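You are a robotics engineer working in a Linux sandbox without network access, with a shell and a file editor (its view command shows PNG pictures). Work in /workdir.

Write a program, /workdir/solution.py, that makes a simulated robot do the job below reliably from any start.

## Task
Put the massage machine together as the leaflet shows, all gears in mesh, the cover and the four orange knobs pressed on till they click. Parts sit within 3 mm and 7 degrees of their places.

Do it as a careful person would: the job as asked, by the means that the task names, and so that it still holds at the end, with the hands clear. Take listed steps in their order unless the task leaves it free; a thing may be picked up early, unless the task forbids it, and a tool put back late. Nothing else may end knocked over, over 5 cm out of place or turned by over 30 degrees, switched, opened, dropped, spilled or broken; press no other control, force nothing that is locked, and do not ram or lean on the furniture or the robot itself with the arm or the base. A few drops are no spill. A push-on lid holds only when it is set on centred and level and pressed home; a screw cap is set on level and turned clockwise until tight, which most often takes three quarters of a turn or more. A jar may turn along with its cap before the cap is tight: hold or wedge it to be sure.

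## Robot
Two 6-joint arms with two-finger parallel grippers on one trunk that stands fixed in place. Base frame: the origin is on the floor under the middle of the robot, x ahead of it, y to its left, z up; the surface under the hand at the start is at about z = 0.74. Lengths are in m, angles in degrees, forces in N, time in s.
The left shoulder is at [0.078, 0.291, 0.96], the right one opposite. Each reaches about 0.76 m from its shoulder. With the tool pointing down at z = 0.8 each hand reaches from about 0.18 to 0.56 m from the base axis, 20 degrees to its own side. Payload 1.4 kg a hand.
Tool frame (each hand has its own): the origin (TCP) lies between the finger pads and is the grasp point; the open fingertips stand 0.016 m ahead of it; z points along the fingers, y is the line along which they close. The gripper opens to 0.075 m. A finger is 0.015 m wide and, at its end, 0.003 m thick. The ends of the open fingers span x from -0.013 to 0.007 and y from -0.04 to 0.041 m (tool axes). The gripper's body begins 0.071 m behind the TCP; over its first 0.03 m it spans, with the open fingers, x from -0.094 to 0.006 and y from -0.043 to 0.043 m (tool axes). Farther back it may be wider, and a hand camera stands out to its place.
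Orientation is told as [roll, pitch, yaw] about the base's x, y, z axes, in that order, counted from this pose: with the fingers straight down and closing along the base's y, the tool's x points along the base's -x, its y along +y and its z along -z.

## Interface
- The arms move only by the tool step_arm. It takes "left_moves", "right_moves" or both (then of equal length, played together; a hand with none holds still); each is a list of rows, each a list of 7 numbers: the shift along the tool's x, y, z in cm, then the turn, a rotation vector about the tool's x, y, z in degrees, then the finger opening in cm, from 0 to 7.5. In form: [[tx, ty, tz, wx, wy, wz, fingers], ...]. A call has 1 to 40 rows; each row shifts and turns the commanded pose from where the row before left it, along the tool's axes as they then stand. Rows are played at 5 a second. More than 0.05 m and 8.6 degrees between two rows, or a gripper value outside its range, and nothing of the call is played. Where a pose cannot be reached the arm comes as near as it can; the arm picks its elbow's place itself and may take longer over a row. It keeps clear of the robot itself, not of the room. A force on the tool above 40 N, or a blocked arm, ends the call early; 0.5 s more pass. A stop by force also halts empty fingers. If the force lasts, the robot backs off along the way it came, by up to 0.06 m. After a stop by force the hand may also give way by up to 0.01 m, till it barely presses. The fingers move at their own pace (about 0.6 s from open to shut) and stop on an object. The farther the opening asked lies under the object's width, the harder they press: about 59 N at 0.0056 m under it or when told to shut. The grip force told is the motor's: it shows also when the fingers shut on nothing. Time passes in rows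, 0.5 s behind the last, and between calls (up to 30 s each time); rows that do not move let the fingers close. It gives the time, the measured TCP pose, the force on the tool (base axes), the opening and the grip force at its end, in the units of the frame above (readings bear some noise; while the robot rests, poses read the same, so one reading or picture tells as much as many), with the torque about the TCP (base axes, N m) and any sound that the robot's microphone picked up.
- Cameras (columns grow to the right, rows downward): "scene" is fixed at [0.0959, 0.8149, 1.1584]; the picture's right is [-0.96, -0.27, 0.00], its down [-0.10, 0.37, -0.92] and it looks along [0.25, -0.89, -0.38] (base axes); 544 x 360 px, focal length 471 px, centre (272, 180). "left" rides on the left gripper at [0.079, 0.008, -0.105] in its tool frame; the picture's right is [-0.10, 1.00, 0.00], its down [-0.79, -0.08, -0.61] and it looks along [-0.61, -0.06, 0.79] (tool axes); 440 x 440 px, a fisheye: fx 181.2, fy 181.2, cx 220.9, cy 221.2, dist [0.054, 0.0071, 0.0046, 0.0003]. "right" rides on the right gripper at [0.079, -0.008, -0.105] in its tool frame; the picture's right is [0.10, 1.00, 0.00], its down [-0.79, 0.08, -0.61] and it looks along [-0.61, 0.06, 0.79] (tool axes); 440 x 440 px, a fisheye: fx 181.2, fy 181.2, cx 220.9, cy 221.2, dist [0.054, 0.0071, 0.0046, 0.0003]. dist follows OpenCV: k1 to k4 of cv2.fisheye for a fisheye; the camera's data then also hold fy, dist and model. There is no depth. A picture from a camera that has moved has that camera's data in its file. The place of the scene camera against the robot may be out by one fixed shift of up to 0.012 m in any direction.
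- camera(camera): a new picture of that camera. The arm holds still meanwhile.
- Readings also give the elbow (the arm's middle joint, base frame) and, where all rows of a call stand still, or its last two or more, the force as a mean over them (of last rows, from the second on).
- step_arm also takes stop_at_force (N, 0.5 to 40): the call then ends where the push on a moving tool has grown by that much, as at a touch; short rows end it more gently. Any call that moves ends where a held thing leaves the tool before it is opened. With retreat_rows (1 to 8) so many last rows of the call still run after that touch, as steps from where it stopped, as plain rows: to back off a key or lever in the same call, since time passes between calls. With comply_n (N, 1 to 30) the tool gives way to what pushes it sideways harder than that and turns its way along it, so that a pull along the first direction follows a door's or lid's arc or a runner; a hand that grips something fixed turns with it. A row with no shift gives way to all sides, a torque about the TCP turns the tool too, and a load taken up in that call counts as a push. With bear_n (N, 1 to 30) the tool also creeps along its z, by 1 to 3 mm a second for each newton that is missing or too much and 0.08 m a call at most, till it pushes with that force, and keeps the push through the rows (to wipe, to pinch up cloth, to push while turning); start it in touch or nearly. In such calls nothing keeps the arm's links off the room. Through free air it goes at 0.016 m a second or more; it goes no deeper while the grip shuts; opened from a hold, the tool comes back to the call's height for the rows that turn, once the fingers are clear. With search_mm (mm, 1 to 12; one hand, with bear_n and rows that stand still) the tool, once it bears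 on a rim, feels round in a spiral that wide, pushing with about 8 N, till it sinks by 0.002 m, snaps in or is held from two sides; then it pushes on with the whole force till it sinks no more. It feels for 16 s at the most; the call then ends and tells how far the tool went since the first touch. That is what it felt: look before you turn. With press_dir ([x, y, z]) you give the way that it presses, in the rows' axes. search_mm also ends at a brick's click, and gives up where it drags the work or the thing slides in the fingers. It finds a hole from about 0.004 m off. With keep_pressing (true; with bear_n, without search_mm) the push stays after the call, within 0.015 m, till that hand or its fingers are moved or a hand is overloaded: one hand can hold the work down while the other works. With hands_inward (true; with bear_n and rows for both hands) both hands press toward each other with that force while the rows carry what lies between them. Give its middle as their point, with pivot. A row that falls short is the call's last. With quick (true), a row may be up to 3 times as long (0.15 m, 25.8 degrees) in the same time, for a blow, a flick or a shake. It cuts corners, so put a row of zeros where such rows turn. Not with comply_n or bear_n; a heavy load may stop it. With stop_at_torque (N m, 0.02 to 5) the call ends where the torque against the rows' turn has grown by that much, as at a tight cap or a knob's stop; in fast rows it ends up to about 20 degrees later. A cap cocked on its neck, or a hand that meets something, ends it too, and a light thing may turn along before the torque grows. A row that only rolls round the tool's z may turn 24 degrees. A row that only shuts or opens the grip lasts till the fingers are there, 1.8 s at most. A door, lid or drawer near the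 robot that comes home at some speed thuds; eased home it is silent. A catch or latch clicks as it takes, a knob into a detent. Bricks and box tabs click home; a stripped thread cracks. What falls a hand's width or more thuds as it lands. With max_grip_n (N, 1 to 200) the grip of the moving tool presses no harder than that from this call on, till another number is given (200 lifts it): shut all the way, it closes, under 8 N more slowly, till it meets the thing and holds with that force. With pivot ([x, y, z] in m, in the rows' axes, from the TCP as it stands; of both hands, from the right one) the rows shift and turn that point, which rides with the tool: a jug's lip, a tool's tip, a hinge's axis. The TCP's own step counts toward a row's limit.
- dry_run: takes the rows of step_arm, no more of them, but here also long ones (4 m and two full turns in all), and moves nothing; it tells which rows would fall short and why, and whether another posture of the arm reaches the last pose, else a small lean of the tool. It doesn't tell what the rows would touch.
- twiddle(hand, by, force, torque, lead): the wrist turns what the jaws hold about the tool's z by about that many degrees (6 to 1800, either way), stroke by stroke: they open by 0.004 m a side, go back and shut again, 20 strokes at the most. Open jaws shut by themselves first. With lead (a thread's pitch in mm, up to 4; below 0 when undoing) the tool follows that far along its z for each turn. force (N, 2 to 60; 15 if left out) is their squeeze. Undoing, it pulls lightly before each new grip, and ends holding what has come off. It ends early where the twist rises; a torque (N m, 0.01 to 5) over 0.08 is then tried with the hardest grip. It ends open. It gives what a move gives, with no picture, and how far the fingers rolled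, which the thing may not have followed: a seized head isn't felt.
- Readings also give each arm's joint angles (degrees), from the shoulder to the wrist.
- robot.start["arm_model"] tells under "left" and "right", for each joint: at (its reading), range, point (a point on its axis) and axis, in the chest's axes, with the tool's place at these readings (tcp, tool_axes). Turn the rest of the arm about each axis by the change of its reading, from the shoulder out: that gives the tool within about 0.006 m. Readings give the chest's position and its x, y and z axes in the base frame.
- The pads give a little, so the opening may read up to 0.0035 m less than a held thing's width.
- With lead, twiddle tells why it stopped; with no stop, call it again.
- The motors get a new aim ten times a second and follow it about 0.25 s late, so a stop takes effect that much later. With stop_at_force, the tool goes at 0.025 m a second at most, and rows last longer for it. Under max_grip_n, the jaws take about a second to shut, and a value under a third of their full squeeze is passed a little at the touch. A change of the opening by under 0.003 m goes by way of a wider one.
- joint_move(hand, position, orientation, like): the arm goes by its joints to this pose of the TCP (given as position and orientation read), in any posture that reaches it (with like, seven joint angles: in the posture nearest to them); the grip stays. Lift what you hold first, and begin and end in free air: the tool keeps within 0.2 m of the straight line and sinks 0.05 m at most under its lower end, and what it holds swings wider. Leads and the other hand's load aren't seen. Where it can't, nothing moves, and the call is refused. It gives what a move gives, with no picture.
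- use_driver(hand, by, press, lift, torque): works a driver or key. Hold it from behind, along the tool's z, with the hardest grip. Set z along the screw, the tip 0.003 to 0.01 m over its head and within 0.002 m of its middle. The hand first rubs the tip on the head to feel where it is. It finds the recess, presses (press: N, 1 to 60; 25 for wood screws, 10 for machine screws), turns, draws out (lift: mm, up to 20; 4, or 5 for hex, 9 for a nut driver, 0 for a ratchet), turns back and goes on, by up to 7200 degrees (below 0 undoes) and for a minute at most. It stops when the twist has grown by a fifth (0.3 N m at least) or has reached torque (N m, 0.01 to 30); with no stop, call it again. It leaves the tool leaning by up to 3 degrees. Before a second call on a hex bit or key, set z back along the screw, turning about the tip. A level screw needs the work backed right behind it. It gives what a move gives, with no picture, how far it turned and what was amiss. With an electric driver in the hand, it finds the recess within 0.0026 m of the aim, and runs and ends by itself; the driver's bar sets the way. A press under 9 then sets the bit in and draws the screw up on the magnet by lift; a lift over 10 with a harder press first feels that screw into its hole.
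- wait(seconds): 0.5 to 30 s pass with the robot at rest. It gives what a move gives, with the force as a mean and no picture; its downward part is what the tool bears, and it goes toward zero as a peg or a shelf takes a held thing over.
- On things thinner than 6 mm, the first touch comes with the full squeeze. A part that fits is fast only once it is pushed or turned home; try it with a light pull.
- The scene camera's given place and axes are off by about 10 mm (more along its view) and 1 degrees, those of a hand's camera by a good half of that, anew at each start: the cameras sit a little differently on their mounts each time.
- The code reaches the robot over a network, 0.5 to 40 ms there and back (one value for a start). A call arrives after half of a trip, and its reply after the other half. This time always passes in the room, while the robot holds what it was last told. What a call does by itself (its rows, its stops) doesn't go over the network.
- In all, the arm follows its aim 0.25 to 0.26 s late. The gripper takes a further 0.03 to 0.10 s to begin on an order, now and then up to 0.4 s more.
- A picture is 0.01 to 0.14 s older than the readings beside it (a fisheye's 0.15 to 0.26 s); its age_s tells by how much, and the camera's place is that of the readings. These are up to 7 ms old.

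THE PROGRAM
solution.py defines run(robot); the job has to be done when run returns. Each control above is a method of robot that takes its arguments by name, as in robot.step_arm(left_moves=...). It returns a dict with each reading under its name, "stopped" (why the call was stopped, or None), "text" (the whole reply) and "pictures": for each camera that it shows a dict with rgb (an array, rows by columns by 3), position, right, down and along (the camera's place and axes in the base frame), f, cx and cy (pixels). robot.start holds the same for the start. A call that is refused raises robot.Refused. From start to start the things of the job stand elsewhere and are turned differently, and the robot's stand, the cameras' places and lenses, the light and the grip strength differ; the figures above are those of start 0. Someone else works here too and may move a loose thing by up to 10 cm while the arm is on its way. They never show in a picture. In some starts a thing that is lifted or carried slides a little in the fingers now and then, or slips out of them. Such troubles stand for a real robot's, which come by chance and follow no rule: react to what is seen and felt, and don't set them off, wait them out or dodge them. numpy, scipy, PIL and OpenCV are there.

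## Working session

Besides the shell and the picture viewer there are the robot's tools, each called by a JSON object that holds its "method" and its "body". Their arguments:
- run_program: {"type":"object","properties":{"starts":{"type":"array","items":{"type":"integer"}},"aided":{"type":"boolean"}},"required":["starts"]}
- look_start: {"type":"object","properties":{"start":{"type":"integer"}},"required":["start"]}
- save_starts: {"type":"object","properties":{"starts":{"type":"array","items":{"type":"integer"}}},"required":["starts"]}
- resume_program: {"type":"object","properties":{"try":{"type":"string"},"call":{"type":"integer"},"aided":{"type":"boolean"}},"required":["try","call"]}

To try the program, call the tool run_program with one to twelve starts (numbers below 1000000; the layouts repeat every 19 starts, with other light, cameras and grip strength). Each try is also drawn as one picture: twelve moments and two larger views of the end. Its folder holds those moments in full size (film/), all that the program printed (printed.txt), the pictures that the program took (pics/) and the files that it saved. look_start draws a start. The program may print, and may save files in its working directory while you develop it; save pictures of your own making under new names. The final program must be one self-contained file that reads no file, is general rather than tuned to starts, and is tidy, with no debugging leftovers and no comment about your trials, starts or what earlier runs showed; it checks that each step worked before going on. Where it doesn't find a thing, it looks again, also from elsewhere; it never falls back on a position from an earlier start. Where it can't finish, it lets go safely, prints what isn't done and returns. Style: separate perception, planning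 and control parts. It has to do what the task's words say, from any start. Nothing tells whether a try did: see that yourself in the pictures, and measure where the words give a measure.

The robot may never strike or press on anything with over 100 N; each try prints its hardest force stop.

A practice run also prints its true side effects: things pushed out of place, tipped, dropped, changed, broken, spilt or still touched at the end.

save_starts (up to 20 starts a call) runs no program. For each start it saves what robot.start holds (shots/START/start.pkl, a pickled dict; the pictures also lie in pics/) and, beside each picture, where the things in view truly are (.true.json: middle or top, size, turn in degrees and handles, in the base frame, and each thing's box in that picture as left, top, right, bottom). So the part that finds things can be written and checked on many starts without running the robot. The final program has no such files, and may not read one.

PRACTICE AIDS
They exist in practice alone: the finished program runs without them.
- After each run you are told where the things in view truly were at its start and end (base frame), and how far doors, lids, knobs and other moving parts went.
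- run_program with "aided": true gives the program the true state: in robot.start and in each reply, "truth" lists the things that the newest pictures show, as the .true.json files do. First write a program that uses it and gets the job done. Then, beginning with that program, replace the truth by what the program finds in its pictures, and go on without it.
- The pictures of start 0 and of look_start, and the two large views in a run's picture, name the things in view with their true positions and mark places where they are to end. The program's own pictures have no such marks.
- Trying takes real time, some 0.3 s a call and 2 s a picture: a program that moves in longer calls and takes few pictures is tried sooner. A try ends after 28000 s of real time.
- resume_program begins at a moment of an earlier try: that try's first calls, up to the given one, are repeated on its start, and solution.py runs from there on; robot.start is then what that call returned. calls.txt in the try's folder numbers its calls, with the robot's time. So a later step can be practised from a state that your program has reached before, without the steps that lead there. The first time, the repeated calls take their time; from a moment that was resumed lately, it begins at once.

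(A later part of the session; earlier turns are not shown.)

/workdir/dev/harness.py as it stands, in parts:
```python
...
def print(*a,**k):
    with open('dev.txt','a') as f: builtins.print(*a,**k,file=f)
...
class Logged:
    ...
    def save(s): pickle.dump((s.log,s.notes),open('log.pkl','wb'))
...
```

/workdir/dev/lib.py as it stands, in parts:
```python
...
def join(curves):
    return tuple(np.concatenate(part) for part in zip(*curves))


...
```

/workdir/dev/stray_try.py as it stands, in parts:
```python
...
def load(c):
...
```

```bash
cd /workdir; cat src/64_hands.py
```

```text
# ----------------------------------------------------------------------------
# Control: looking round, and picking up and setting down parts
# ----------------------------------------------------------------------------
SURVEY = ((40, 50, 930, 20, 0), (-20, 170, 890, -25, 0), (60, 330, 900, -20, 15), (130, 170, 890, 15, 25),
          (110, 0, 880, 35, 20), (10, -40, 860, -30, 5))  # ahead of and beside the machine, height, yaw, lean
OUTSKIRTS = ((-60, 230, 860, 0, 0), (0, 430, 860, 0, 5), (140, 330, 860, 0, 25), (270, 430, 900, 0, 45),
             (350, 270, 900, 0, 50), (350, 80, 900, 0, 50))  # the same for a closer look at the table's margins
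SCATTER = (30, 30, 15, 15, 8)  # how far a repeated survey strays from these


class Hands:
    """Both hands at work in the scene, one at a time; the other waits at its side."""

    def __init__(self, robot, scene, planner):
        self.scene, self.planner = scene, planner
        self.rig = Rig(robot, scene.calibration)
        self.arms, self.parked = self.rig.arms, set()
        self.random, self.scatter = np.random.default_rng(0), 0

    def look(self, arm, search=False):
        """Takes a picture and learns from the machine in it. Gives the picture and whether the machine was seen."""
        picture = arm.picture()
        clear = picture.without(arm.load.hulls(arm.tool)) if arm.load else picture
        seen = self.scene.track_machine(clear, arm) or (search and self.scene.search_machine(clear, arm))
        picture.pose = self.scene.calibration.camera(arm.hand, arm.q, arm.play)
        return picture, seen

    def go(self, arm, target):
        arm.move(*(self.planner.route(arm, target) if self.scene.leaflet is not None else [target]))

    def park(self, arm):
        if arm.hand not in self.parked:
            self.go(arm, tool_pose((270, 420 * SIDE[arm.hand], 950)))
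            self.parked.add(arm.hand)

    def make_way(self, arm):
        for other in self.arms.values():
            if other is not arm:
                self.park(other)

    def travel(self, arm, target):
        self.make_way(arm)
        self.parked.discard(arm.hand)
        self.go(arm, target)

    def rise(self, arm, height):
        arm.straight(self.planner.within_reach(arm.hand, shift(z=height) @ arm.tool))

    def survey(self, earlier, pattern):
        """Looks at the whole table with both hands and takes stock. Gives the views, with the earlier ones."""
        scene, views = self.scene, list(earlier)
        for arm in self.arms.values():
            views.append((self.look(arm, search=True)[0], arm.hand, arm.q, arm.play))
        for hand, arm in self.arms.items():
            arm.asked_opening = 75
            for ahead, beside, z, yaw, lean in pattern + self.random.uniform(-1, 1, (6, 5)) * self.scatter:
                at = scene.housing[:3, 3] + (ahead, SIDE[hand] * beside, z - TABLE)
                azimuth = np.arctan2(*(at - shoulder_of(hand))[1::-1])
                view = tool_pose(at, azimuth + SIDE[hand] * yaw * DEG, lean * DEG)
                self.travel(arm, self.planner.in_free_air(hand, view))
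                views.append((self.look(arm, search=True)[0], hand, arm.q, arm.play))
        self.scatter = SCATTER
        if not scene.machine_found:
            raise Lost("the housing was not found")
        for picture, *posture in views:
            picture.pose = scene.calibration.camera(*posture)
        scene.take_stock([view[0] for view in views])
        return views

    def inspect(self, plan):
        """Looks at a part from close by. Returns whether the plan still suits it, as far as can be seen."""
        arm, part, before = self.arms[plan.hand], plan.part, plan.part.place
        arm.asked_opening = plan.grip.wide
        self.travel(arm, self.planner.viewpoint(plan))
        picture, _ = self.look(arm)
        if self.scene.see_loose(picture, part, False):
            moved = change(before, part.place)
            turned = 0 if part.kind in (KNOB, MOTOR, IDLER) else wrap(moved[5], part.kind.period)
            return np.linalg.norm(moved[:2]) < 12 and abs(turned) < 0.15
        if self.scene.seek_loose(picture, part):
            return False
        if not self.scene.hides(picture, part):
            raise Lost(f"the {part.kind.name} is no longer in its place")
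        return True

    def seize(self, plan):
        """Brings the poised hand down and shuts it on the part."""
        arm, name = self.arms[plan.hand], plan.part.kind.name
        arm.trim(plan.grasp(POISE), 2)
        for _ in range(3):
            arm.straight(plan.grasp())
            too_high = (arm.tool - plan.grasp())[2, 3]
            if too_high < 2.5:
                break
        if too_high > 8:
            raise Trouble(f"the hand is held up over the {name}")
        arm.trim(plan.grasp(), 2.5)
        arm.grip(0)
        if not plan.grip.fits(arm.opening):
            raise Trouble(f"the {name} was not gripped")

    def pick(self, plan):
        arm, part, scene = self.arms[plan.hand], plan.part, self.scene
        if np.linalg.norm((arm.tool - plan.grasp())[:2, 3]) > 12:
            arm.straight(shift(z=(arm.tool - plan.grasp())[2, 3]) @ plan.grasp())
        arm.straight(plan.grasp(POISE))
        picture, _ = self.look(arm)
        if not (scene.see_loose(picture, part, True) or scene.hides(picture, part)):
            raise Trouble(f"the {part.kind.name} is not between the fingers")
        self.seize(plan)
        scene.loose.remove(part)
        part.origin = part.origin if part.astray else upright(part.place)
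        part.place, arm.load = inv(arm.tool) @ part.place @ pose(rot_z(plan.grip.skew)), part
        scene.see_gripped(self.look(arm)[0], arm)
        plan.hold = part.place
        self.rise(arm, 30)
        if not plan.grip.fits(arm.opening):
            raise Slipped(f"the {part.kind.name} slipped out of the fingers")

    def let_go(self, plan):
        """Opens the hand and lifts it off the part."""
        arm, part = self.arms[plan.hand], plan.part
        arm.load, part.place = None, arm.tool @ part.place
        above = shift(z=part.kind.solid.height - plan.grip.tip + 16) @ arm.tool
        for _ in range(3):
            with contextlib.suppress(Slipped):
                arm.grip(self.planner.release_opening(arm, plan.grip))
                arm.straight(self.planner.within_reach(arm.hand, above))
                return

    def set_down(self, plan, stops):
        """Sets the held part on the table; one that has tipped too far to be levelled rights itself there."""
        arm, part = self.arms[plan.hand], plan.part
        stop = stops[self.planner.best_turn(plan, plan.hold, stops) or 0]

        def gap(tool):
            return apply(tool @ part.place, part.kind.solid.base)[:, 2].min() - TABLE

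        def low_over(height):
            holds = [between(part.place, plan.hold, share) for share in (0, 0.5, 1)]
            tool = max((stop @ inv(hold) for hold in holds), key=lambda t: min(self.planner.room(arm.hand, t), DEG))
            return shift(z=height - gap(tool)) @ tool

        self.travel(arm, low_over(30))
        self.scene.see_held(self.look(arm)[0], arm)
        arm.straight(low_over(5))
        arm.bear(3 if tilt_of(arm.tool @ part.place) < 4 * DEG else 8)
        if stops is plan.stops and part.kind is not FALLEN and gap(arm.tool) > 5:
            raise Lost(f"something lies where the {part.kind.name} was to be set down")
        self.let_go(plan)
        if part.kind is FALLEN and tilt_of(part.place) > 45 * DEG:
            part.kind, part.place = MOTOR, part.place @ FALLEN.solid.foot
        part.place = upright(part.place)
        self.scene.loose.append(part)

    def come_over(self, plan):
        """Brings the open hand over a hold on the machine, and gives a picture from there."""
        arm, machine = self.arms[plan.hand], plan.part
        arm.asked_opening = plan.grip.wide
        self.travel(arm, self.planner.within_reach(arm.hand, plan.grasp(45)))
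        picture, seen = self.look(arm)
        if not seen or np.linalg.norm((self.scene.housing - machine.place)[:2, 3]) > 8:
            raise Lost("the machine is not seen in its place")
        machine.place = self.scene.housing
        return picture

    @contextlib.contextmanager
    def holding(self, plan):
        """Holds the machine, over which the hand stands, for a while."""
        arm = self.arms[plan.hand]
        try:
            arm.straight(plan.grasp(POISE))
            self.seize(plan)
            yield arm
        finally:
            arm.anchor()
            arm.grip(plan.grip.wide)
            self.rise(arm, 45)

    def slide(self, plan):
        """Takes hold of the machine and slides it along the table."""
        self.come_over(plan)
        with self.holding(plan) as arm:
            hold = inv(arm.tool) @ plan.part.place
            arm.drag(plan.stops[0] @ inv(hold))
            self.scene.calibration.set_housing(arm.tool @ hold, (6, 6, 0.05))
        if not self.look(arm, search=True)[1]:
            raise Lost("the machine was not seen")

    def true_up(self, plan, seat):
        """Turns a mounted disc to where the leaflet shows it, by shutting the fingers on one of its knobs."""
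        for _ in range(3):
            self.scene.see_disc_turn(self.come_over(plan), seat.part)
            if abs(wrap(yaw_of(seat.part.place) - yaw_of(seat.drawn), DISC.period)) < 4 * DEG:
                return
            with self.holding(plan) as arm:
                arm.trim(plan.grasp(), 0.7)

    def give_up(self, plan):
        """Puts a part that is still held back where it was, and lifts the hand."""
        arm = self.arms[plan.hand]
        if arm.load and plan.grip.fits(arm.opening):
            self.rise(arm, 30)
            self.set_down(plan, alike(plan.part.kind, plan.part.origin))
        else:
            arm.load, self.scene.dropped, self.scene.drop_site = None, plan.part, arm.tool[:2, 3]
            arm.grip(plan.grip.wide)
            self.rise(arm, 45)
```

```bash
cd /workdir; cat runs/045_start193/pics/000_left.json | head -c 900; echo; python - <<'E'
import json,glob,numpy as np
fs=sorted(glob.glob('runs/045_start193/pics/*.json'))
for f in fs[75:140]:
    d=json.load(open(f)); print(f.split('/')[-1], np.round(np.array(d['position'])*1000), d.get('time'))
E
grep -c camera runs/045_start193/calls.txt
```

```text
{"position": [0.2505, 0.2298, 1.0667], "right": [0.0968, 0.9953, 0.0082], "down": [0.7679, -0.08, 0.6355], "along": [0.6332, -0.0553, -0.772], "f": 181.2, "cx": 220.9, "cy": 221.2, "fy": 181.2, "dist": [0.054, 0.0071, 0.0046, 0.0003], "model": "fisheye", "age_s": 0.186}
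270_right.json [ 441. -220.  944.] None
272_right.json [ 440. -220.  892.] None
277_right.json [ 442. -220.  875.] None
281_right.json [248. -36. 958.] None
284_right.json [249. -37. 923.] None
287_right.json [250. -37. 908.] None
290_right.json [251. -38. 955.] None
293_right.json [ 290. -283.  905.] None
295_right.json [ 290. -284.  871.] None
299_right.json [ 290. -284.  856.] None
302_right.json [276.  35. 981.] None
305_right.json [195.  26. 905.] None
310_right.json [195.  26. 886.] None
322_left.json [283. 209. 915.] None
324_left.json [284. 207. 884.] None
327_left.json [282. 208. 870.] None
330_left.json [241.  58. 966.] None
332_left.json [241.  57. 950.] None
339_left.json [239.  58. 937.] None
342_left.json [240.  61. 968.] None
345_left.json [176. 356. 914.] None
347_left.json [174. 356. 884.] None
350_left.json [174. 357. 870.] None
353_left.json [246.  16. 970.] None
355_left.json [246.  14. 951.] None
362_left.json [246.  15. 936.] None
365_left.json [246.  16. 965.] None
368_left.json [503. 214. 925.] None
370_left.json [501. 213. 886.] None
374_left.json [500. 210. 870.] None
378_left.json [279. 158. 949.] None
380_left.json [279. 157. 933.] None
385_left.json [281. 158. 920.] None
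396_left.json [346.   8. 918.] None
398_left.json [346.   8. 880.] None
401_left.json [346.   7. 864.] None
404_left.json [300. 216. 958.] None
406_left.json [301. 219. 938.] None
410_left.json [302. 219. 922.] None
421_left.json [164. 222. 920.] None
424_left.json [130. 222. 887.] None
429_left.json [129. 222. 871.] None
432_left.json [335.  -1. 978.] None
435_left.json [333.  -4. 954.] None
439_left.json [333.  -3. 938.] None
449_left.json [260.  56. 965.] None
459_left.json [293.  27. 968.] None
463_left.json [ 192.  428. 1047.] None
464_right.json [ 194. -427. 1059.] None
466_left.json [ 292.   97. 1050.] None
468_left.json [257. 284. 980.] None
471_left.json [304. 386. 988.] None
473_left.json [351. 188. 961.] None
475_left.json [340.  54. 966.] None
477_left.json [352.  49. 954.] None
480_right.json [ 285.  -61. 1035.] None
482_right.json [ 290. -220.  999.] None
484_right.json [ 285. -318.  974.] None
486_right.json [ 344. -137.  965.] None
488_right.json [333. -42. 940.] None
490_right.json [346. -39. 975.] None
505_left.json [ 195.  430. 1044.] None
506_right.json [ 197. -428. 1060.] None
508_left.json [ 309.   82. 1020.] None
510_left.json [241. 254. 996.] None
231
```

```bash
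cd /workdir; python - <<'E'
import json,glob,numpy as np
fs=sorted(glob.glob('runs/045_start193/pics/*.json'))
print(' | '.join(f"{f.split('/')[-1][:5]} {np.round(np.array(json.load(open(f))['position'])*1000).astype(int).tolist()}" for f in fs[:75]))
print(' | '.join(f"{f.split('/')[-1][:5]} {np.round(np.array(json.load(open(f))['position'])*1000).astype(int).tolist()}" for f in fs[140:175]))
E
sed -n 438,465p runs/045_start193/calls.txt | tr '\n' ';'
```

```text
000_l [250, 230, 1067] | 000_r [241, -96, 1071] | 000_s [-2, 809, 1099] | 001_l [251, 230, 1067] | 002_r [241, -97, 1071] | 006_l [276, 126, 1031] | 008_l [234, 280, 986] | 011_l [271, 405, 972] | 013_l [326, 219, 951] | 015_l [305, 52, 955] | 018_l [297, 94, 950] | 022_r [279, -59, 1046] | 024_r [271, -196, 1002] | 027_r [282, -328, 985] | 029_r [332, -151, 955] | 032_r [322, 18, 955] | 034_r [333, -2, 963] | 039_r [546, -160, 929] | 041_r [549, -163, 889] | 045_r [550, -164, 873] | 049_r [200, 33, 943] | 052_r [201, 33, 908] | 059_r [202, 34, 893] | 062_r [203, 34, 925] | 067_l [348, 71, 953] | 070_l [350, 72, 905] | 073_l [349, 71, 888] | 077_l [251, 68, 950] | 080_l [249, 68, 913] | 087_l [248, 67, 899] | 090_l [249, 68, 925] | 094_l [441, 148, 924] | 096_l [444, 148, 893] | 099_l [443, 148, 879] | 103_l [224, 84, 927] | 105_l [224, 85, 914] | 111_l [224, 86, 910] | 115_l [226, 82, 914] | 118_l [226, 82, 899] | 122_l [226, 83, 925] | 127_r [371, -216, 921] | 129_r [373, -216, 890] | 132_r [373, -216, 876] | 136_r [330, -47, 937] | 138_r [332, -48, 919] | 142_r [331, -48, 905] | 145_r [332, -48, 932] | 153_r [184, 129, 934] | 156_r [116, 130, 899] | 179_r [184, 129, 932] | 180_l [191, 430, 1046] | 181_r [184, 129, 932] | 185_l [265, 109, 1023] | 187_l [255, 259, 1006] | 189_l [277, 399, 975] | 191_l [321, 200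, 968] | 193_l [321, 36, 959] | 196_l [325, 113, 958] | 199_r [295, -58, 1012] | 201_r [278, -176, 1005] | 203_r [280, -296, 1000] | 206_r [341, -178, 956] | 208_r [337, 16, 953] | 210_r [320, -15, 964] | 225_r [185, -31, 920] | 228_r [116, -31, 889] | 231_r [115, -31, 874] | 235_r [371, 39, 902] | 244_l [377, 119, 939] | 247_l [378, 117, 889] | 251_l [378, 116, 870] | 254_l [223, 110, 929] | 256_l [223, 113, 915] | 262_l [224, 112, 901] | 266_l [224, 113, 947]
512_l [280, 411, 965] | 514_l [354, 148, 959] | 516_l [323, 33, 957] | 518_l [325, 102, 933] | 521_r [281, -74, 1040] | 524_r [257, -231, 992] | 526_r [337, -352, 959] | 528_r [366, -158, 951] | 530_r [352, 10, 970] | 532_r [358, -20, 956] | 546_l [195, 430, 1045] | 547_r [196, -427, 1060] | 550_l [268, 132, 1033] | 552_l [276, 283, 992] | 554_l [288, 363, 989] | 556_l [344, 205, 932] | 558_l [355, 34, 969] | 560_l [326, 60, 949] | 563_r [314, -76, 1025] | 565_r [282, -228, 986] | 567_r [295, -359, 984] | 569_r [376, -155, 978] | 571_r [345, 17, 962] | 573_r [348, -13, 973] | 574_l [193, 429, 1045] | 576_r [348, -13, 972] | 579_l [315, 95, 1019] | 581_l [270, 241, 1000] | 583_l [277, 383, 981] | 585_l [326, 231, 934] | 587_l [335, 51, 961] | 589_l [324, 46, 961] | 592_r [289, -120, 1052] | 594_r [313, -239, 1000] | 596_r [268, -348, 988]
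438 703.4 s step_arm;439 703.4 s camera;440 706.0 s step_arm;441 706.1 s camera;442 708.5 s step_arm;443 708.5 s camera;444 710.6 s step_arm;445 710.6 s camera;446 714.0 s step_arm;447 714.0 s camera;448 727.0 s step_arm;449 727.0 s dry_run;450 727.1 s dry_run;451 727.2 s dry_run;452 727.2 s dry_run;453 727.3 s dry_run;454 727.3 s dry_run;455 727.4 s dry_run;456 727.4 s dry_run;457 727.5 s dry_run;458 727.5 s dry_run;459 727.6 s dry_run;460 727.6 s dry_run;461 737.6 s camera;462 737.7 s camera;463 741.5 s step_arm;464 741.6 s camera;465 744.8 s step_arm;
```

```bash
cd /workdir; python - <<'E'
from PIL import Image
d='runs/045_start193/pics/'
ims=[Image.open(d+f) for f in ('153_right.png','156_right.png','179_right.png','225_right.png','228_right.png','231_right.png')]
W=Image.new('RGB',(1320,880))
for i,m in enumerate(ims): W.paste(m,(440*(i%3),440*(i//3)))
W.save('tmp/a.png')
E
sed -n 140,182p runs/045_start193/calls.txt | tr '\n' ';'; cat src/60_control.py
```

```text
140 236.1 s dry_run;141 236.2 s dry_run;142 236.3 s dry_run;143 236.3 s dry_run;144 236.4 s dry_run;145 236.5 s dry_run;146 236.6 s dry_run;147 236.6 s dry_run;148 236.7 s dry_run;149 236.8 s dry_run;150 236.8 s dry_run;151 236.9 s dry_run;152 237.0 s dry_run;153 242.4 s step_arm;154 242.4 s camera;155 242.6 s camera;156 243.0 s camera;157 248.0 s step_arm;158 251.8 s step_arm;159 251.8 s camera;160 254.2 s step_arm;161 254.3 s camera;162 257.5 s step_arm;163 257.5 s camera;164 260.5 s step_arm;165 260.5 s camera;166 263.0 s step_arm;167 263.0 s camera;168 267.0 s step_arm;169 267.1 s camera;170 271.5 s step_arm;171 275.4 s step_arm;172 275.5 s camera;173 278.1 s step_arm;174 278.1 s camera;175 280.8 s step_arm;176 280.8 s camera;177 283.0 s step_arm;178 283.0 s camera;179 286.9 s step_arm;180 286.9 s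 camera;181 290.1 s step_arm;182 290.1 s camera;# ----------------------------------------------------------------------------
# Control: moving the soft arms to true poses
# ----------------------------------------------------------------------------
LAGS = np.radians([[0.22, 1.1, 0.4, 0.55, 0.45, 0.38],  # how far each joint stops short, turning back ...
                   [0.22, 0.75, 0.35, 0.55, 0.45, 0.38]])  # ... and turning on
CREEP_LAGS = np.radians([0, 1.0, 0.55, -0.55, 0, 0])  # the same while the hand sinks slowly
KICKED = (0, 3, 4, 5)  # the joints that answer well to a short kick
KICK_DEAD = np.radians([0.45, 0, 0, 0.3, 0.55, 0.25])  # a kick moves a joint only beyond this ...
KICK_GAIN = np.array([0.37, 1, 1, 0.42, 0.5, 0.45])  # ... and then by this share
KICK_SCATTER = 0.08 * DEG
STRETCHED = -25 * DEG  # beyond this angle of the elbow the arm takes longer to come to rest


class Trouble(Exception):
    """A step did not go as planned."""


class Lost(Trouble):
    """A thing is not where it was."""


class Unreached(Lost):
    """No hand can get at a thing."""


class Slipped(Lost):
    """A held thing has left the fingers."""


def best_turns(error, slope):
    """The turns of up to three kicked joints that leave the least error, counting their own scatter."""
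    least, best = error @ error, np.zeros(6)
    for joints in itertools.chain(*[itertools.combinations(KICKED, count) for count in (1, 2, 3)]):
        used = np.isin(range(6), joints)
        turns = -np.linalg.lstsq(slope * used, error, rcond=None)[0] * used
        scatter = slope * used * (KICK_SCATTER + 0.2 * np.abs(turns))
        left = np.sum((error + slope @ turns) ** 2) + np.sum(scatter ** 2)
        if left < least:
            least, best = left, turns
    return best


class Arm:
    def __init__(self, rig, hand):
        self.rig, self.hand, self.calibration = rig, hand, rig.calibration
        self.aim = self.reading()
        self.q, self.play = inverse(hand, self.aim), np.zeros(6)
        self.asked_opening, self.load, self.lags = 75.0, None, LAGS.copy()
        first = Picture(rig.reply["pictures"][hand])
        self.calibration.mounts[hand] = find_mount(first, hand, self.opening)[0]
        first.hide([apply(inv(self.calibration.mount(hand)), o) for o in gripper_outlines(self.opening)])
        self.gains, self.told_mounts = first.table_gains(), []

    def _value(self, name):
        return self.rig.reply[f"{self.hand}_{name}"]

    def reading(self):
        turn = Rotation.from_euler("xyz", self._value("orientation"), degrees=True).as_matrix()
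        return pose(turn @ DOWN, np.array(self._value("position")) * 1000)

    @property
    def opening(self):
        return self._value("grip_width") * 1000

    @property
    def tool(self):
        return self.calibration.tool(self.hand, self.q, self.play)

    @property
    def aimed(self):
        return inverse(self.hand, self.aim)

    def update(self, reading):
        q = inverse(self.hand, reading)
        if q is None:
            return
        way = np.linalg.norm(change(forward(self.hand, self.q), reading) * (1, 1, 1, 150, 150, 150))
        if way > 0.6:
            self.calibration.travelled(self.hand, way)
            self.play = np.clip(self.play + (q - self.q) / SLACK, -1, 1)
        self.q = q

    def picture(self):
        picture = Picture(self.rig.call("camera", camera=self.hand)["pictures"][self.hand], self.gains)
        self.told_mounts.append(change(nominal_mount(self.hand), inv(self.reading()) @ picture.told))
        self.update(picture.told @ inv(nominal_mount(self.hand) @ nudge(np.mean(self.told_mounts, 0))))
        picture.pose = self.calibration.camera(self.hand, self.q, self.play)
        picture.hide([apply(inv(self.calibration.mount(self.hand)), o) for o in gripper_outlines(self.opening)])
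        return picture

    def joints(self, tool):
        q = self.calibration.joints(self.hand, tool)
        if joint_room(q) < 0:
            raise Trouble(f"the {self.hand} hand cannot reach there")
        return q

    def rows(self, path):
        tools = [self.aim] + [forward(self.hand, q) for q in path]
        steps = [change(a, b) for a, b in itertools.pairwise(tools)]
        return [[*(s[:3] / 10).tolist(), *np.degrees(s[3:]).tolist(), self.asked_opening / 10] for s in steps]

    def step(self, path, **options):
        """Plays joint poses, one a row, and gives the reply."""
        reply = self.rig.call("step_arm", **{f"{self.hand}_moves": self.rows(path)}, **options)
        self.aim = forward(self.hand, path[-1])
        if reply["stopped"] or "out of reach" in reply["text"] or "bear_n" in options:
            self.anchor()
        if "left the tool" in (reply["stopped"] or ""):
            raise Slipped(f"a part slipped out of the {self.hand} hand")
        return reply

    def run(self, path, **options):
        for first in range(0, len(path), 40):
            reply = self.step(path[first:first + 40], **options)
            if reply["stopped"] or "out of reach" in reply["text"]:
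                raise Trouble(f"the {self.hand} hand was stopped: {reply['stopped'] or 'out of reach'}")

    def anchor(self):
        """Sets the command to where the arm stands."""
        self.aim = self.reading()
        self.rig.call("joint_move", hand=self.hand, position=self._value("position"),
                      orientation=self._value("orientation"), like=self._value("joint angles"))

    def spaced(self, stations, step):
        """Rows along straight lines in joint space, easing out slowly enough for the soft arm not to swing."""
        stations = [self.aimed] + list(stations)
        dense = np.vstack([np.linspace(a, b, 8, endpoint=False) for a, b in itertools.pairwise(stations)]
                          + [stations[-1]])
        tools = [forward(self.hand, q) for q in dense]
        moves = np.array([change(a, b) for a, b in itertools.pairwise(tools)])
        needs = (np.linalg.norm(moves[:, :3], axis=1) / step, np.linalg.norm(moves[:, 3:], axis=1) / (7.5 * DEG),
                 np.abs(np.diff(dense, axis=0))[:, :3].max(1) / (5 * DEG))
        rows = np.r_[0, np.cumsum(np.max(needs, 0) + 1e-9)]
        for count in itertools.count(1):
            pace = np.minimum(np.minimum(0.5 * np.arange(1, count + 1), 0.25 * np.arange(count, 0, -1)), 1)
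            if pace.sum() >= rows[-1]:
                marks = np.cumsum(pace) / pace.sum() * rows[-1]
                return list(np.stack([np.interp(marks, rows, column) for column in dense.T], 1))

    def move(self, *tools, step=40.0):
        """Goes through these poses, aiming beyond each by the joints' lag, and learns that lag anew."""
        stations, last, play, joints = [], self.q, self.play, np.arange(6)
        for tool in tools:
            q = self.joints(tool)
            play = np.clip(play + (q + SLACK * play - last) / (0.5 * SLACK), -1, 1)
            leg, last = q + SLACK * play - last, q + SLACK * play
            stations.append(last + np.tanh(leg / (0.2 * DEG)) * self.lags[(leg > 0) * 1, joints])
        path, before = self.spaced(stations, step), self.q
        self.run(path + path[-1:] * (3 if last[2] < STRETCHED else 1))
        swung = ((self.q - before) * np.sign(leg) > 0.6 * DEG) & (np.abs(leg) > 0.2 * DEG)
        used = (leg[swung] > 0) * 1, joints[swung]
        lags = np.clip((self.aimed - self.q) * np.sign(leg), 0, 2 * LAGS[0])[swung]
        self.lags[used] += 0.6 * (lags - self.lags[used])

    def straight(self, tool, step=20.0):
        start = self.tool
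        count = 1 + int(np.linalg.norm(change(start, tool)[:3]) / 15)
        self.move(*[between(start, tool, (k + 1) / count) for k in range(count)], step=step)

    def trim(self, tool, tolerance, rounds=3):
        """Kicks the joints that help most, till the fingertips or the load's foot lie within the tolerance."""
        level = pose(at=(tool @ (self.load.place if self.load else shift(z=16)))[:3, 3])

        def miss(q):
            there = self.calibration.tool(self.hand, q, self.play) @ inv(tool) @ level
            return change(level, there) * (1, 1, 0, 20, 20, 30)

        for _ in range(rounds):
            error = miss(self.q)
            wanted = best_turns(error, np.array([miss(self.q + 1e-4 * axis) - error for axis in np.eye(6)]).T / 1e-4)
            if error @ error < tolerance ** 2 or not wanted.any():
                return
            way = np.sign(wanted)
            wanted = np.clip(wanted + SLACK * (way - self.play) * np.abs(way), -1.2 * DEG, 1.2 * DEG)
            rest = np.where(way == 0, self.aimed, self.q + wanted)
            kick = np.where(way == 0, rest, self.q + wanted / KICK_GAIN + way * KICK_DEAD)
            self.run([kick, rest, np.where(np.arange(6) == 3, wanted + self.aimed, rest)])

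    def drag(self, tool):
        """Draws a held thing along the table, aiming the farther ahead the more the soft arm stays behind."""
        aim = tool
        for _ in range(4):
            stopped = self.step(self.spaced([self.joints(aim)], 8)[:40])["stopped"]
            behind = (tool - self.tool)[:2, 3]
            if stopped or np.linalg.norm(behind) < 7:
                return
            aim = shift(*0.8 * behind) @ aim

    def grip(self, opening, **options):
        self.asked_opening = float(np.clip(opening, 0, 75))
        self.run([self.aimed] * 2, **options)

    def bear(self, force, rows=8, shifts=()):
        """Presses straight down with a force, meanwhile shifting the tool's pose in the base frame."""
        start = self.calibration.tool(self.hand, self.q)
        down = change(forward(self.hand, self.q), forward(self.hand, self.joints(shift(z=-5) @ start)))[:3]
        path = [self.joints(move @ start) + CREEP_LAGS for move in shifts] or [self.q + CREEP_LAGS]
        self.step(path + path[-1:] * (rows - len(path)), bear_n=force, press_dir=unit(down).tolist())

    def can_pass(self, tools):
        """Asks the robot whether the arm gets through these poses without meeting itself."""
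        stations = [self.aimed] + [self.calibration.joints(self.hand, tool) for tool in tools]
        if min(joint_room(q) for q in stations) < 0:
            return False
        path = [q for a, b in itertools.pairwise(stations) for q in np.linspace(a, b, 4)[1:]]
        reply = self.rig.call("dry_run", **{f"{self.hand}_moves": self.rows(path)})
        return "would fall short" not in reply["text"]


class Rig:
    """The robot with its latest readings."""

    def __init__(self, robot, calibration):
        self.robot, self.reply, self.calibration = robot, robot.start, calibration
        self.clicks = 0
        self.arms = {hand: Arm(self, hand) for hand in SIDE}

    def call(self, name, **arguments):
        try:
            reply = getattr(self.robot, name)(**arguments)
        except self.robot.Refused as refusal:
            raise Trouble(f"{name} was refused: {refusal}") from refusal
        self.clicks += any(sound in str(reply.get("heard")) for sound in ("snap", "click"))
        if "left_position" in reply:
            self.reply = reply
            for arm in self.arms.values():
                arm.update(arm.reading())
        return reply
```

View /workdir/tmp/a.png

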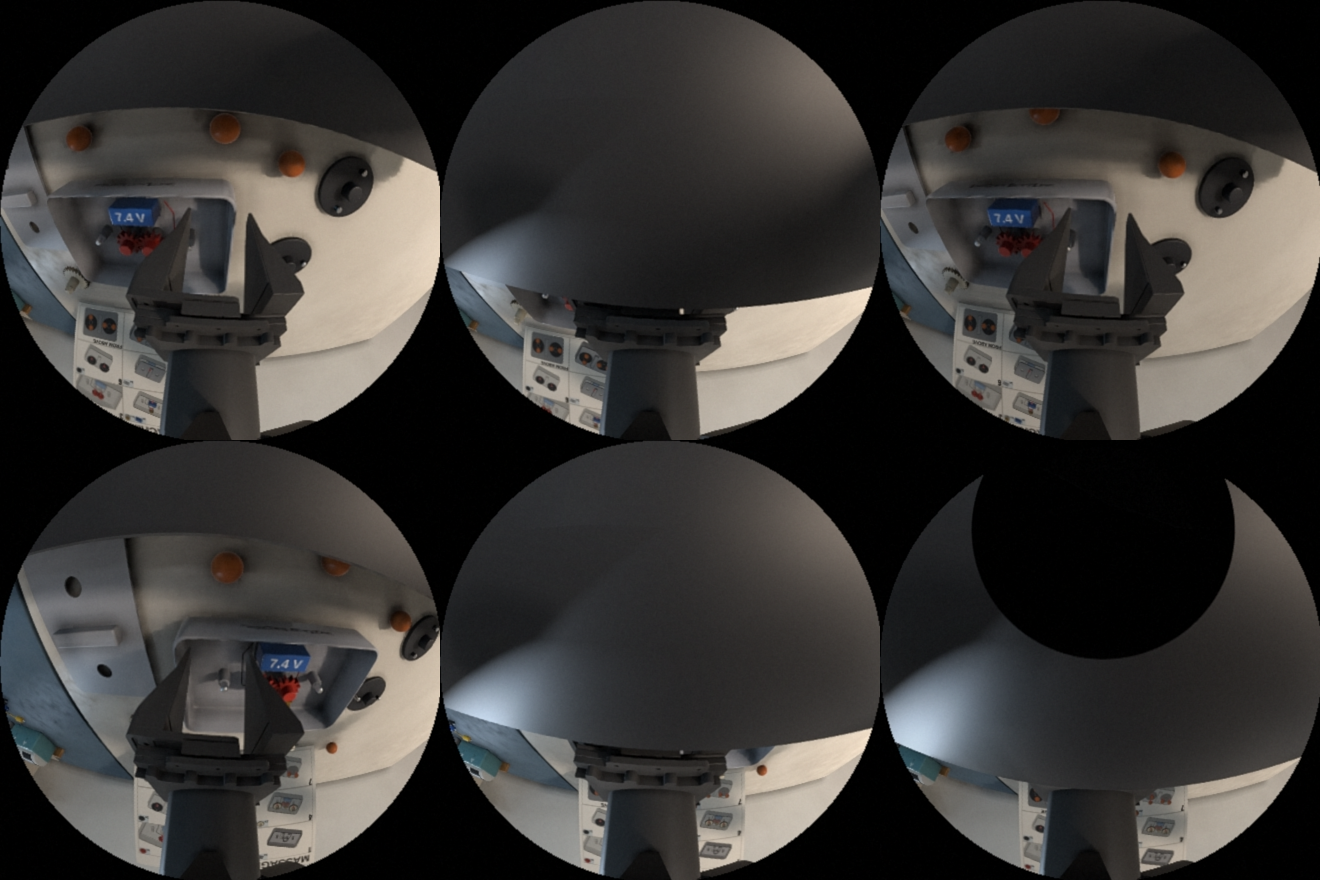

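```bash
cd /workdir; cat src/10_geometry.py | sed -n 1,200p; grep -n "def find_platform" -A32 src/35_finding.py; grep -n "PLATFORM" src/*.py; ls dev/x*.py | tr '\n' ' '; cat dev/x26.py
```

```text
# ----------------------------------------------------------------------------
# Geometry and kinematics (lengths in mm, angles in radians, poses as 4 x 4)
# ----------------------------------------------------------------------------
DEG = np.pi / 180
SIDE = {"left": 1, "right": -1}
DOWN = np.diag([-1.0, 1.0, -1.0])
TABLE = 740.0
PLATFORM = (800.0, 860.0)  # heights of the slab that carries the arms
WRIST_TO_TCP = np.array([44.0, 0.0, 166.3])
JOINT_LOW = np.radians([-140, -88, -65, -178, -88, -118])
JOINT_HIGH = np.radians([140, 118, 85, -2, 88, 118])


def rot_x(a):
    c, s = np.cos(a), np.sin(a)
    return np.array([[1, 0, 0], [0, c, -s], [0, s, c]])


def rot_y(a):
    c, s = np.cos(a), np.sin(a)
    return np.array([[c, 0, s], [0, 1, 0], [-s, 0, c]])


def rot_z(a):
    c, s = np.cos(a), np.sin(a)
    return np.array([[c, -s, 0], [s, c, 0], [0, 0, 1]])


def pose(rot=None, at=(0, 0, 0)):
    m = np.eye(4)
    if rot is not None:
        m[:3, :3] = rot
    m[:3, 3] = at
    return m


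def shift(x=0.0, y=0.0, z=0.0):
    return pose(at=(x, y, z))


def flat(x, y, yaw=0.0, z=TABLE):
    return pose(rot_z(yaw), (x, y, z))


def inv(m):
    return pose(m[:3, :3].T, -m[:3, :3].T @ m[:3, 3])


def apply(m, points):
    return np.asarray(points, float) @ m[:3, :3].T + m[:3, 3]


def nudge(d):
    """Pose from a shift and a rotation vector."""
    return pose(cv2.Rodrigues(np.array(d[3:], float))[0], d[:3])


def change(a, b):
    """Shift and rotation vector that lead from pose a to pose b, in a's axes."""
    m = inv(a) @ b
    sine = np.array([m[2, 1] - m[1, 2], m[0, 2] - m[2, 0], m[1, 0] - m[0, 1]]) / 2
    size = np.linalg.norm(sine)
    angle = np.arctan2(size, (np.trace(m) - 2) / 2)
    turn = sine * angle / max(size, 1e-15) if angle < 3 else Rotation.from_matrix(m[:3, :3]).as_rotvec()
    return np.concatenate([m[:3, 3], turn])


def between(a, b, u):
    return a @ nudge(change(a, b) * u)


def covariance(spread):
    return np.diag(np.square(spread, dtype=float)) if np.ndim(spread) == 1 else spread


def doubt_at(frame, spread):
    """Covariance of a pose whose doubt is given along and about the axes of a frame fixed to it."""
    r, carry = frame[:3, :3], np.zeros((6, 6))
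    carry[:3, :3] = carry[3:, 3:] = r
    carry[:3, 3:] = np.cross(frame[:3, 3], r.T).T
    return carry @ covariance(spread) @ carry.T


def tilt_of(m):
    return np.arccos(np.clip(m[2, 2], -1, 1))


def yaw_of(m):
    return np.arctan2(m[1, 0], m[0, 0])


def wrap(a, period=2 * np.pi):
    return (a + period / 2) % period - period / 2


def unit(v):
    return v / np.linalg.norm(v, axis=-1, keepdims=True)


def tool_pose(at, yaw=0.0, lean=0.0):
    """Fingers down; with lean they point outward, about the line along which they close."""
    return pose(rot_z(yaw) @ rot_y(-lean) @ DOWN, at)


def shoulder_of(hand):
    return np.array([60.0, 300 * SIDE[hand], 960])


def links(hand, q):
    """Frames of the six joints and of the tool."""
    steps = (pose(rot_z(q[0]), shoulder_of(hand)), pose(rot_y(q[1]), (20, 0, 0)),
             pose(rot_y(q[2]), (0, 0, 264)), pose(rot_y(q[3]), (245, 0, 60)),
             pose(rot_x(q[4]), (0, 0, -74)), pose(rot_z(q[5])), pose(DOWN, DOWN @ WRIST_TO_TCP))
    return list(itertools.accumulate(steps, np.matmul))


def forward(hand, q):
    return links(hand, q)[-1]


def inverse(hand, tool):
    """Joint angles for a tool pose, or None where the arm is too short."""
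    w = apply(tool, -WRIST_TO_TCP) - shoulder_of(hand)
    azimuth = np.arctan2(w[1], w[0])
    m = rot_z(-azimuth) @ tool[:3, :3] @ DOWN
    pitch = np.arctan2(m[0, 2], m[2, 2])
    out, up = np.hypot(w[0], w[1]) - 20 + 74 * np.sin(pitch), w[2] + 74 * np.cos(pitch)
    upper, fore = 264.0, np.hypot(245, 60)
    c = (out ** 2 + up ** 2 - upper ** 2 - fore ** 2) / (2 * upper * fore)
    if abs(c) > 1:
        return None
    bend = np.arccos(c)
    shoulder = np.arctan2(out, up) - np.arctan2(fore * np.sin(bend), upper + fore * c)
    elbow = bend - np.pi / 2 + np.arctan2(60, 245)
    return np.array([azimuth, shoulder, elbow, pitch - shoulder - elbow,
                     -np.arcsin(np.clip(m[1, 2], -1, 1)), np.arctan2(m[1, 0], m[1, 1])])


def joint_room(q):
    """Angle left to the nearest end of a joint's range."""
    return -1.0 if q is None else min((q - JOINT_LOW).min(), (JOINT_HIGH - q).min())


def gravity_torques(frames):
    """Rough torque of the arm's own weight at each joint, in N m."""
    at = [f[:3, 3] for f in frames]
    masses = ((1.0, (at[1] + at[2]) / 2, 1), (1.0, (at[2] + at[3]) / 2, 2), (0.4, at[3], 3),
              (0.4, at[4], 4), (0.7, apply(frames[5], (0, 0, -70)), 5))
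    torques = np.zeros(6)
    for j, column in enumerate((2, 1, 1, 1, 0, 2)):
        arm = sum(m * (p - at[j]) for m, p, k in masses if k >= j) * 9.81e-3
        torques[j] = frames[j][1, column] * arm[0] - frames[j][0, column] * arm[1]
    return torques
278:def find_platform(pictures):
279-    """Pose of the front of the robot's platform, from its outline against what lies below."""
280-    def contrast(x, yaw):
281-        front, total = flat(x, 0, yaw, 0), 0
282-        for picture in pictures:
283-            z = PLATFORM[int(picture.pose[0, 3] < x)]
284-            points = apply(front, [[(side, y, z) for y in range(-400, 401, 10)] for side in (-1.5, 1.5)])
285-            pixels = picture.pixels(points)
286-            grey = np.log(np.maximum(picture.sample(pixels), 0).mean(-1) + 15)
287-            total += (np.clip(grey[1] - grey[0], -0.3, 0.3) * picture.shows(pixels).all(0)).sum()
288-        return total, x, yaw
289-
290-    _, x, yaw = max(contrast(x, yaw) for x in np.arange(140, 186, 1.5) for yaw in np.radians(np.arange(-2, 2.1, 0.5)))
291-    return flat(x, 0, yaw, 0)
src/10_geometry.py:8:PLATFORM = (800.0, 860.0)  # heights of the slab that carries the arms
src/20_edges.py:86:        clear = np.all([apply(inv(front), self.on_level(pixels, z))[..., 0] > 2 for z in PLATFORM], 0)
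src/35_finding.py:283:            z = PLATFORM[int(picture.pose[0, 3] < x)]
src/50_planning.py:140:        gap = np.hypot(np.maximum(ahead, 0), z - np.clip(z, *PLATFORM)).min()
dev/x1.py dev/x2.py dev/x20.py dev/x21.py dev/x22.py dev/x23.py dev/x24.py dev/x25.py dev/x26.py dev/x27.py dev/x3.py dev/x4.py dev/x5.py dev/x6.py dev/x7.py dev/xx.py SURVEYS=4
_fill=Job.fill
def fill(self,seat):
    n=len(self.scene.mounted)
    forced=abs(self.hands.rig.robot.start['left_position'][0]-0.3638)>1e-4
    done=self.__dict__.setdefault('forced',set())
    if forced and n in (0,6,12) and n not in done and seat.part is None:
        done.add(n)
        if self.home is None: self.home=self.scene.housing
        old=Planner.ease;here=self.scene.housing;rng=np.random.default_rng(int(here[0,3]*10))
        Planner.ease=lambda p,parts,s:(lambda d:0 if d<25 or d>45 or not 330<p.scene.housing[0,3]<500 else 1+rng.random())(np.linalg.norm((p.scene.housing-here)[:2,3]))
        try: plans=self.planner.making_room([],seat,self.home)
        finally: Planner.ease=old
        if plans: self.hands.slide(self.choose(plans,seat.kind))
        else: print('no forced slide')
    _fill(self,seat)
Job.fill=fill
```

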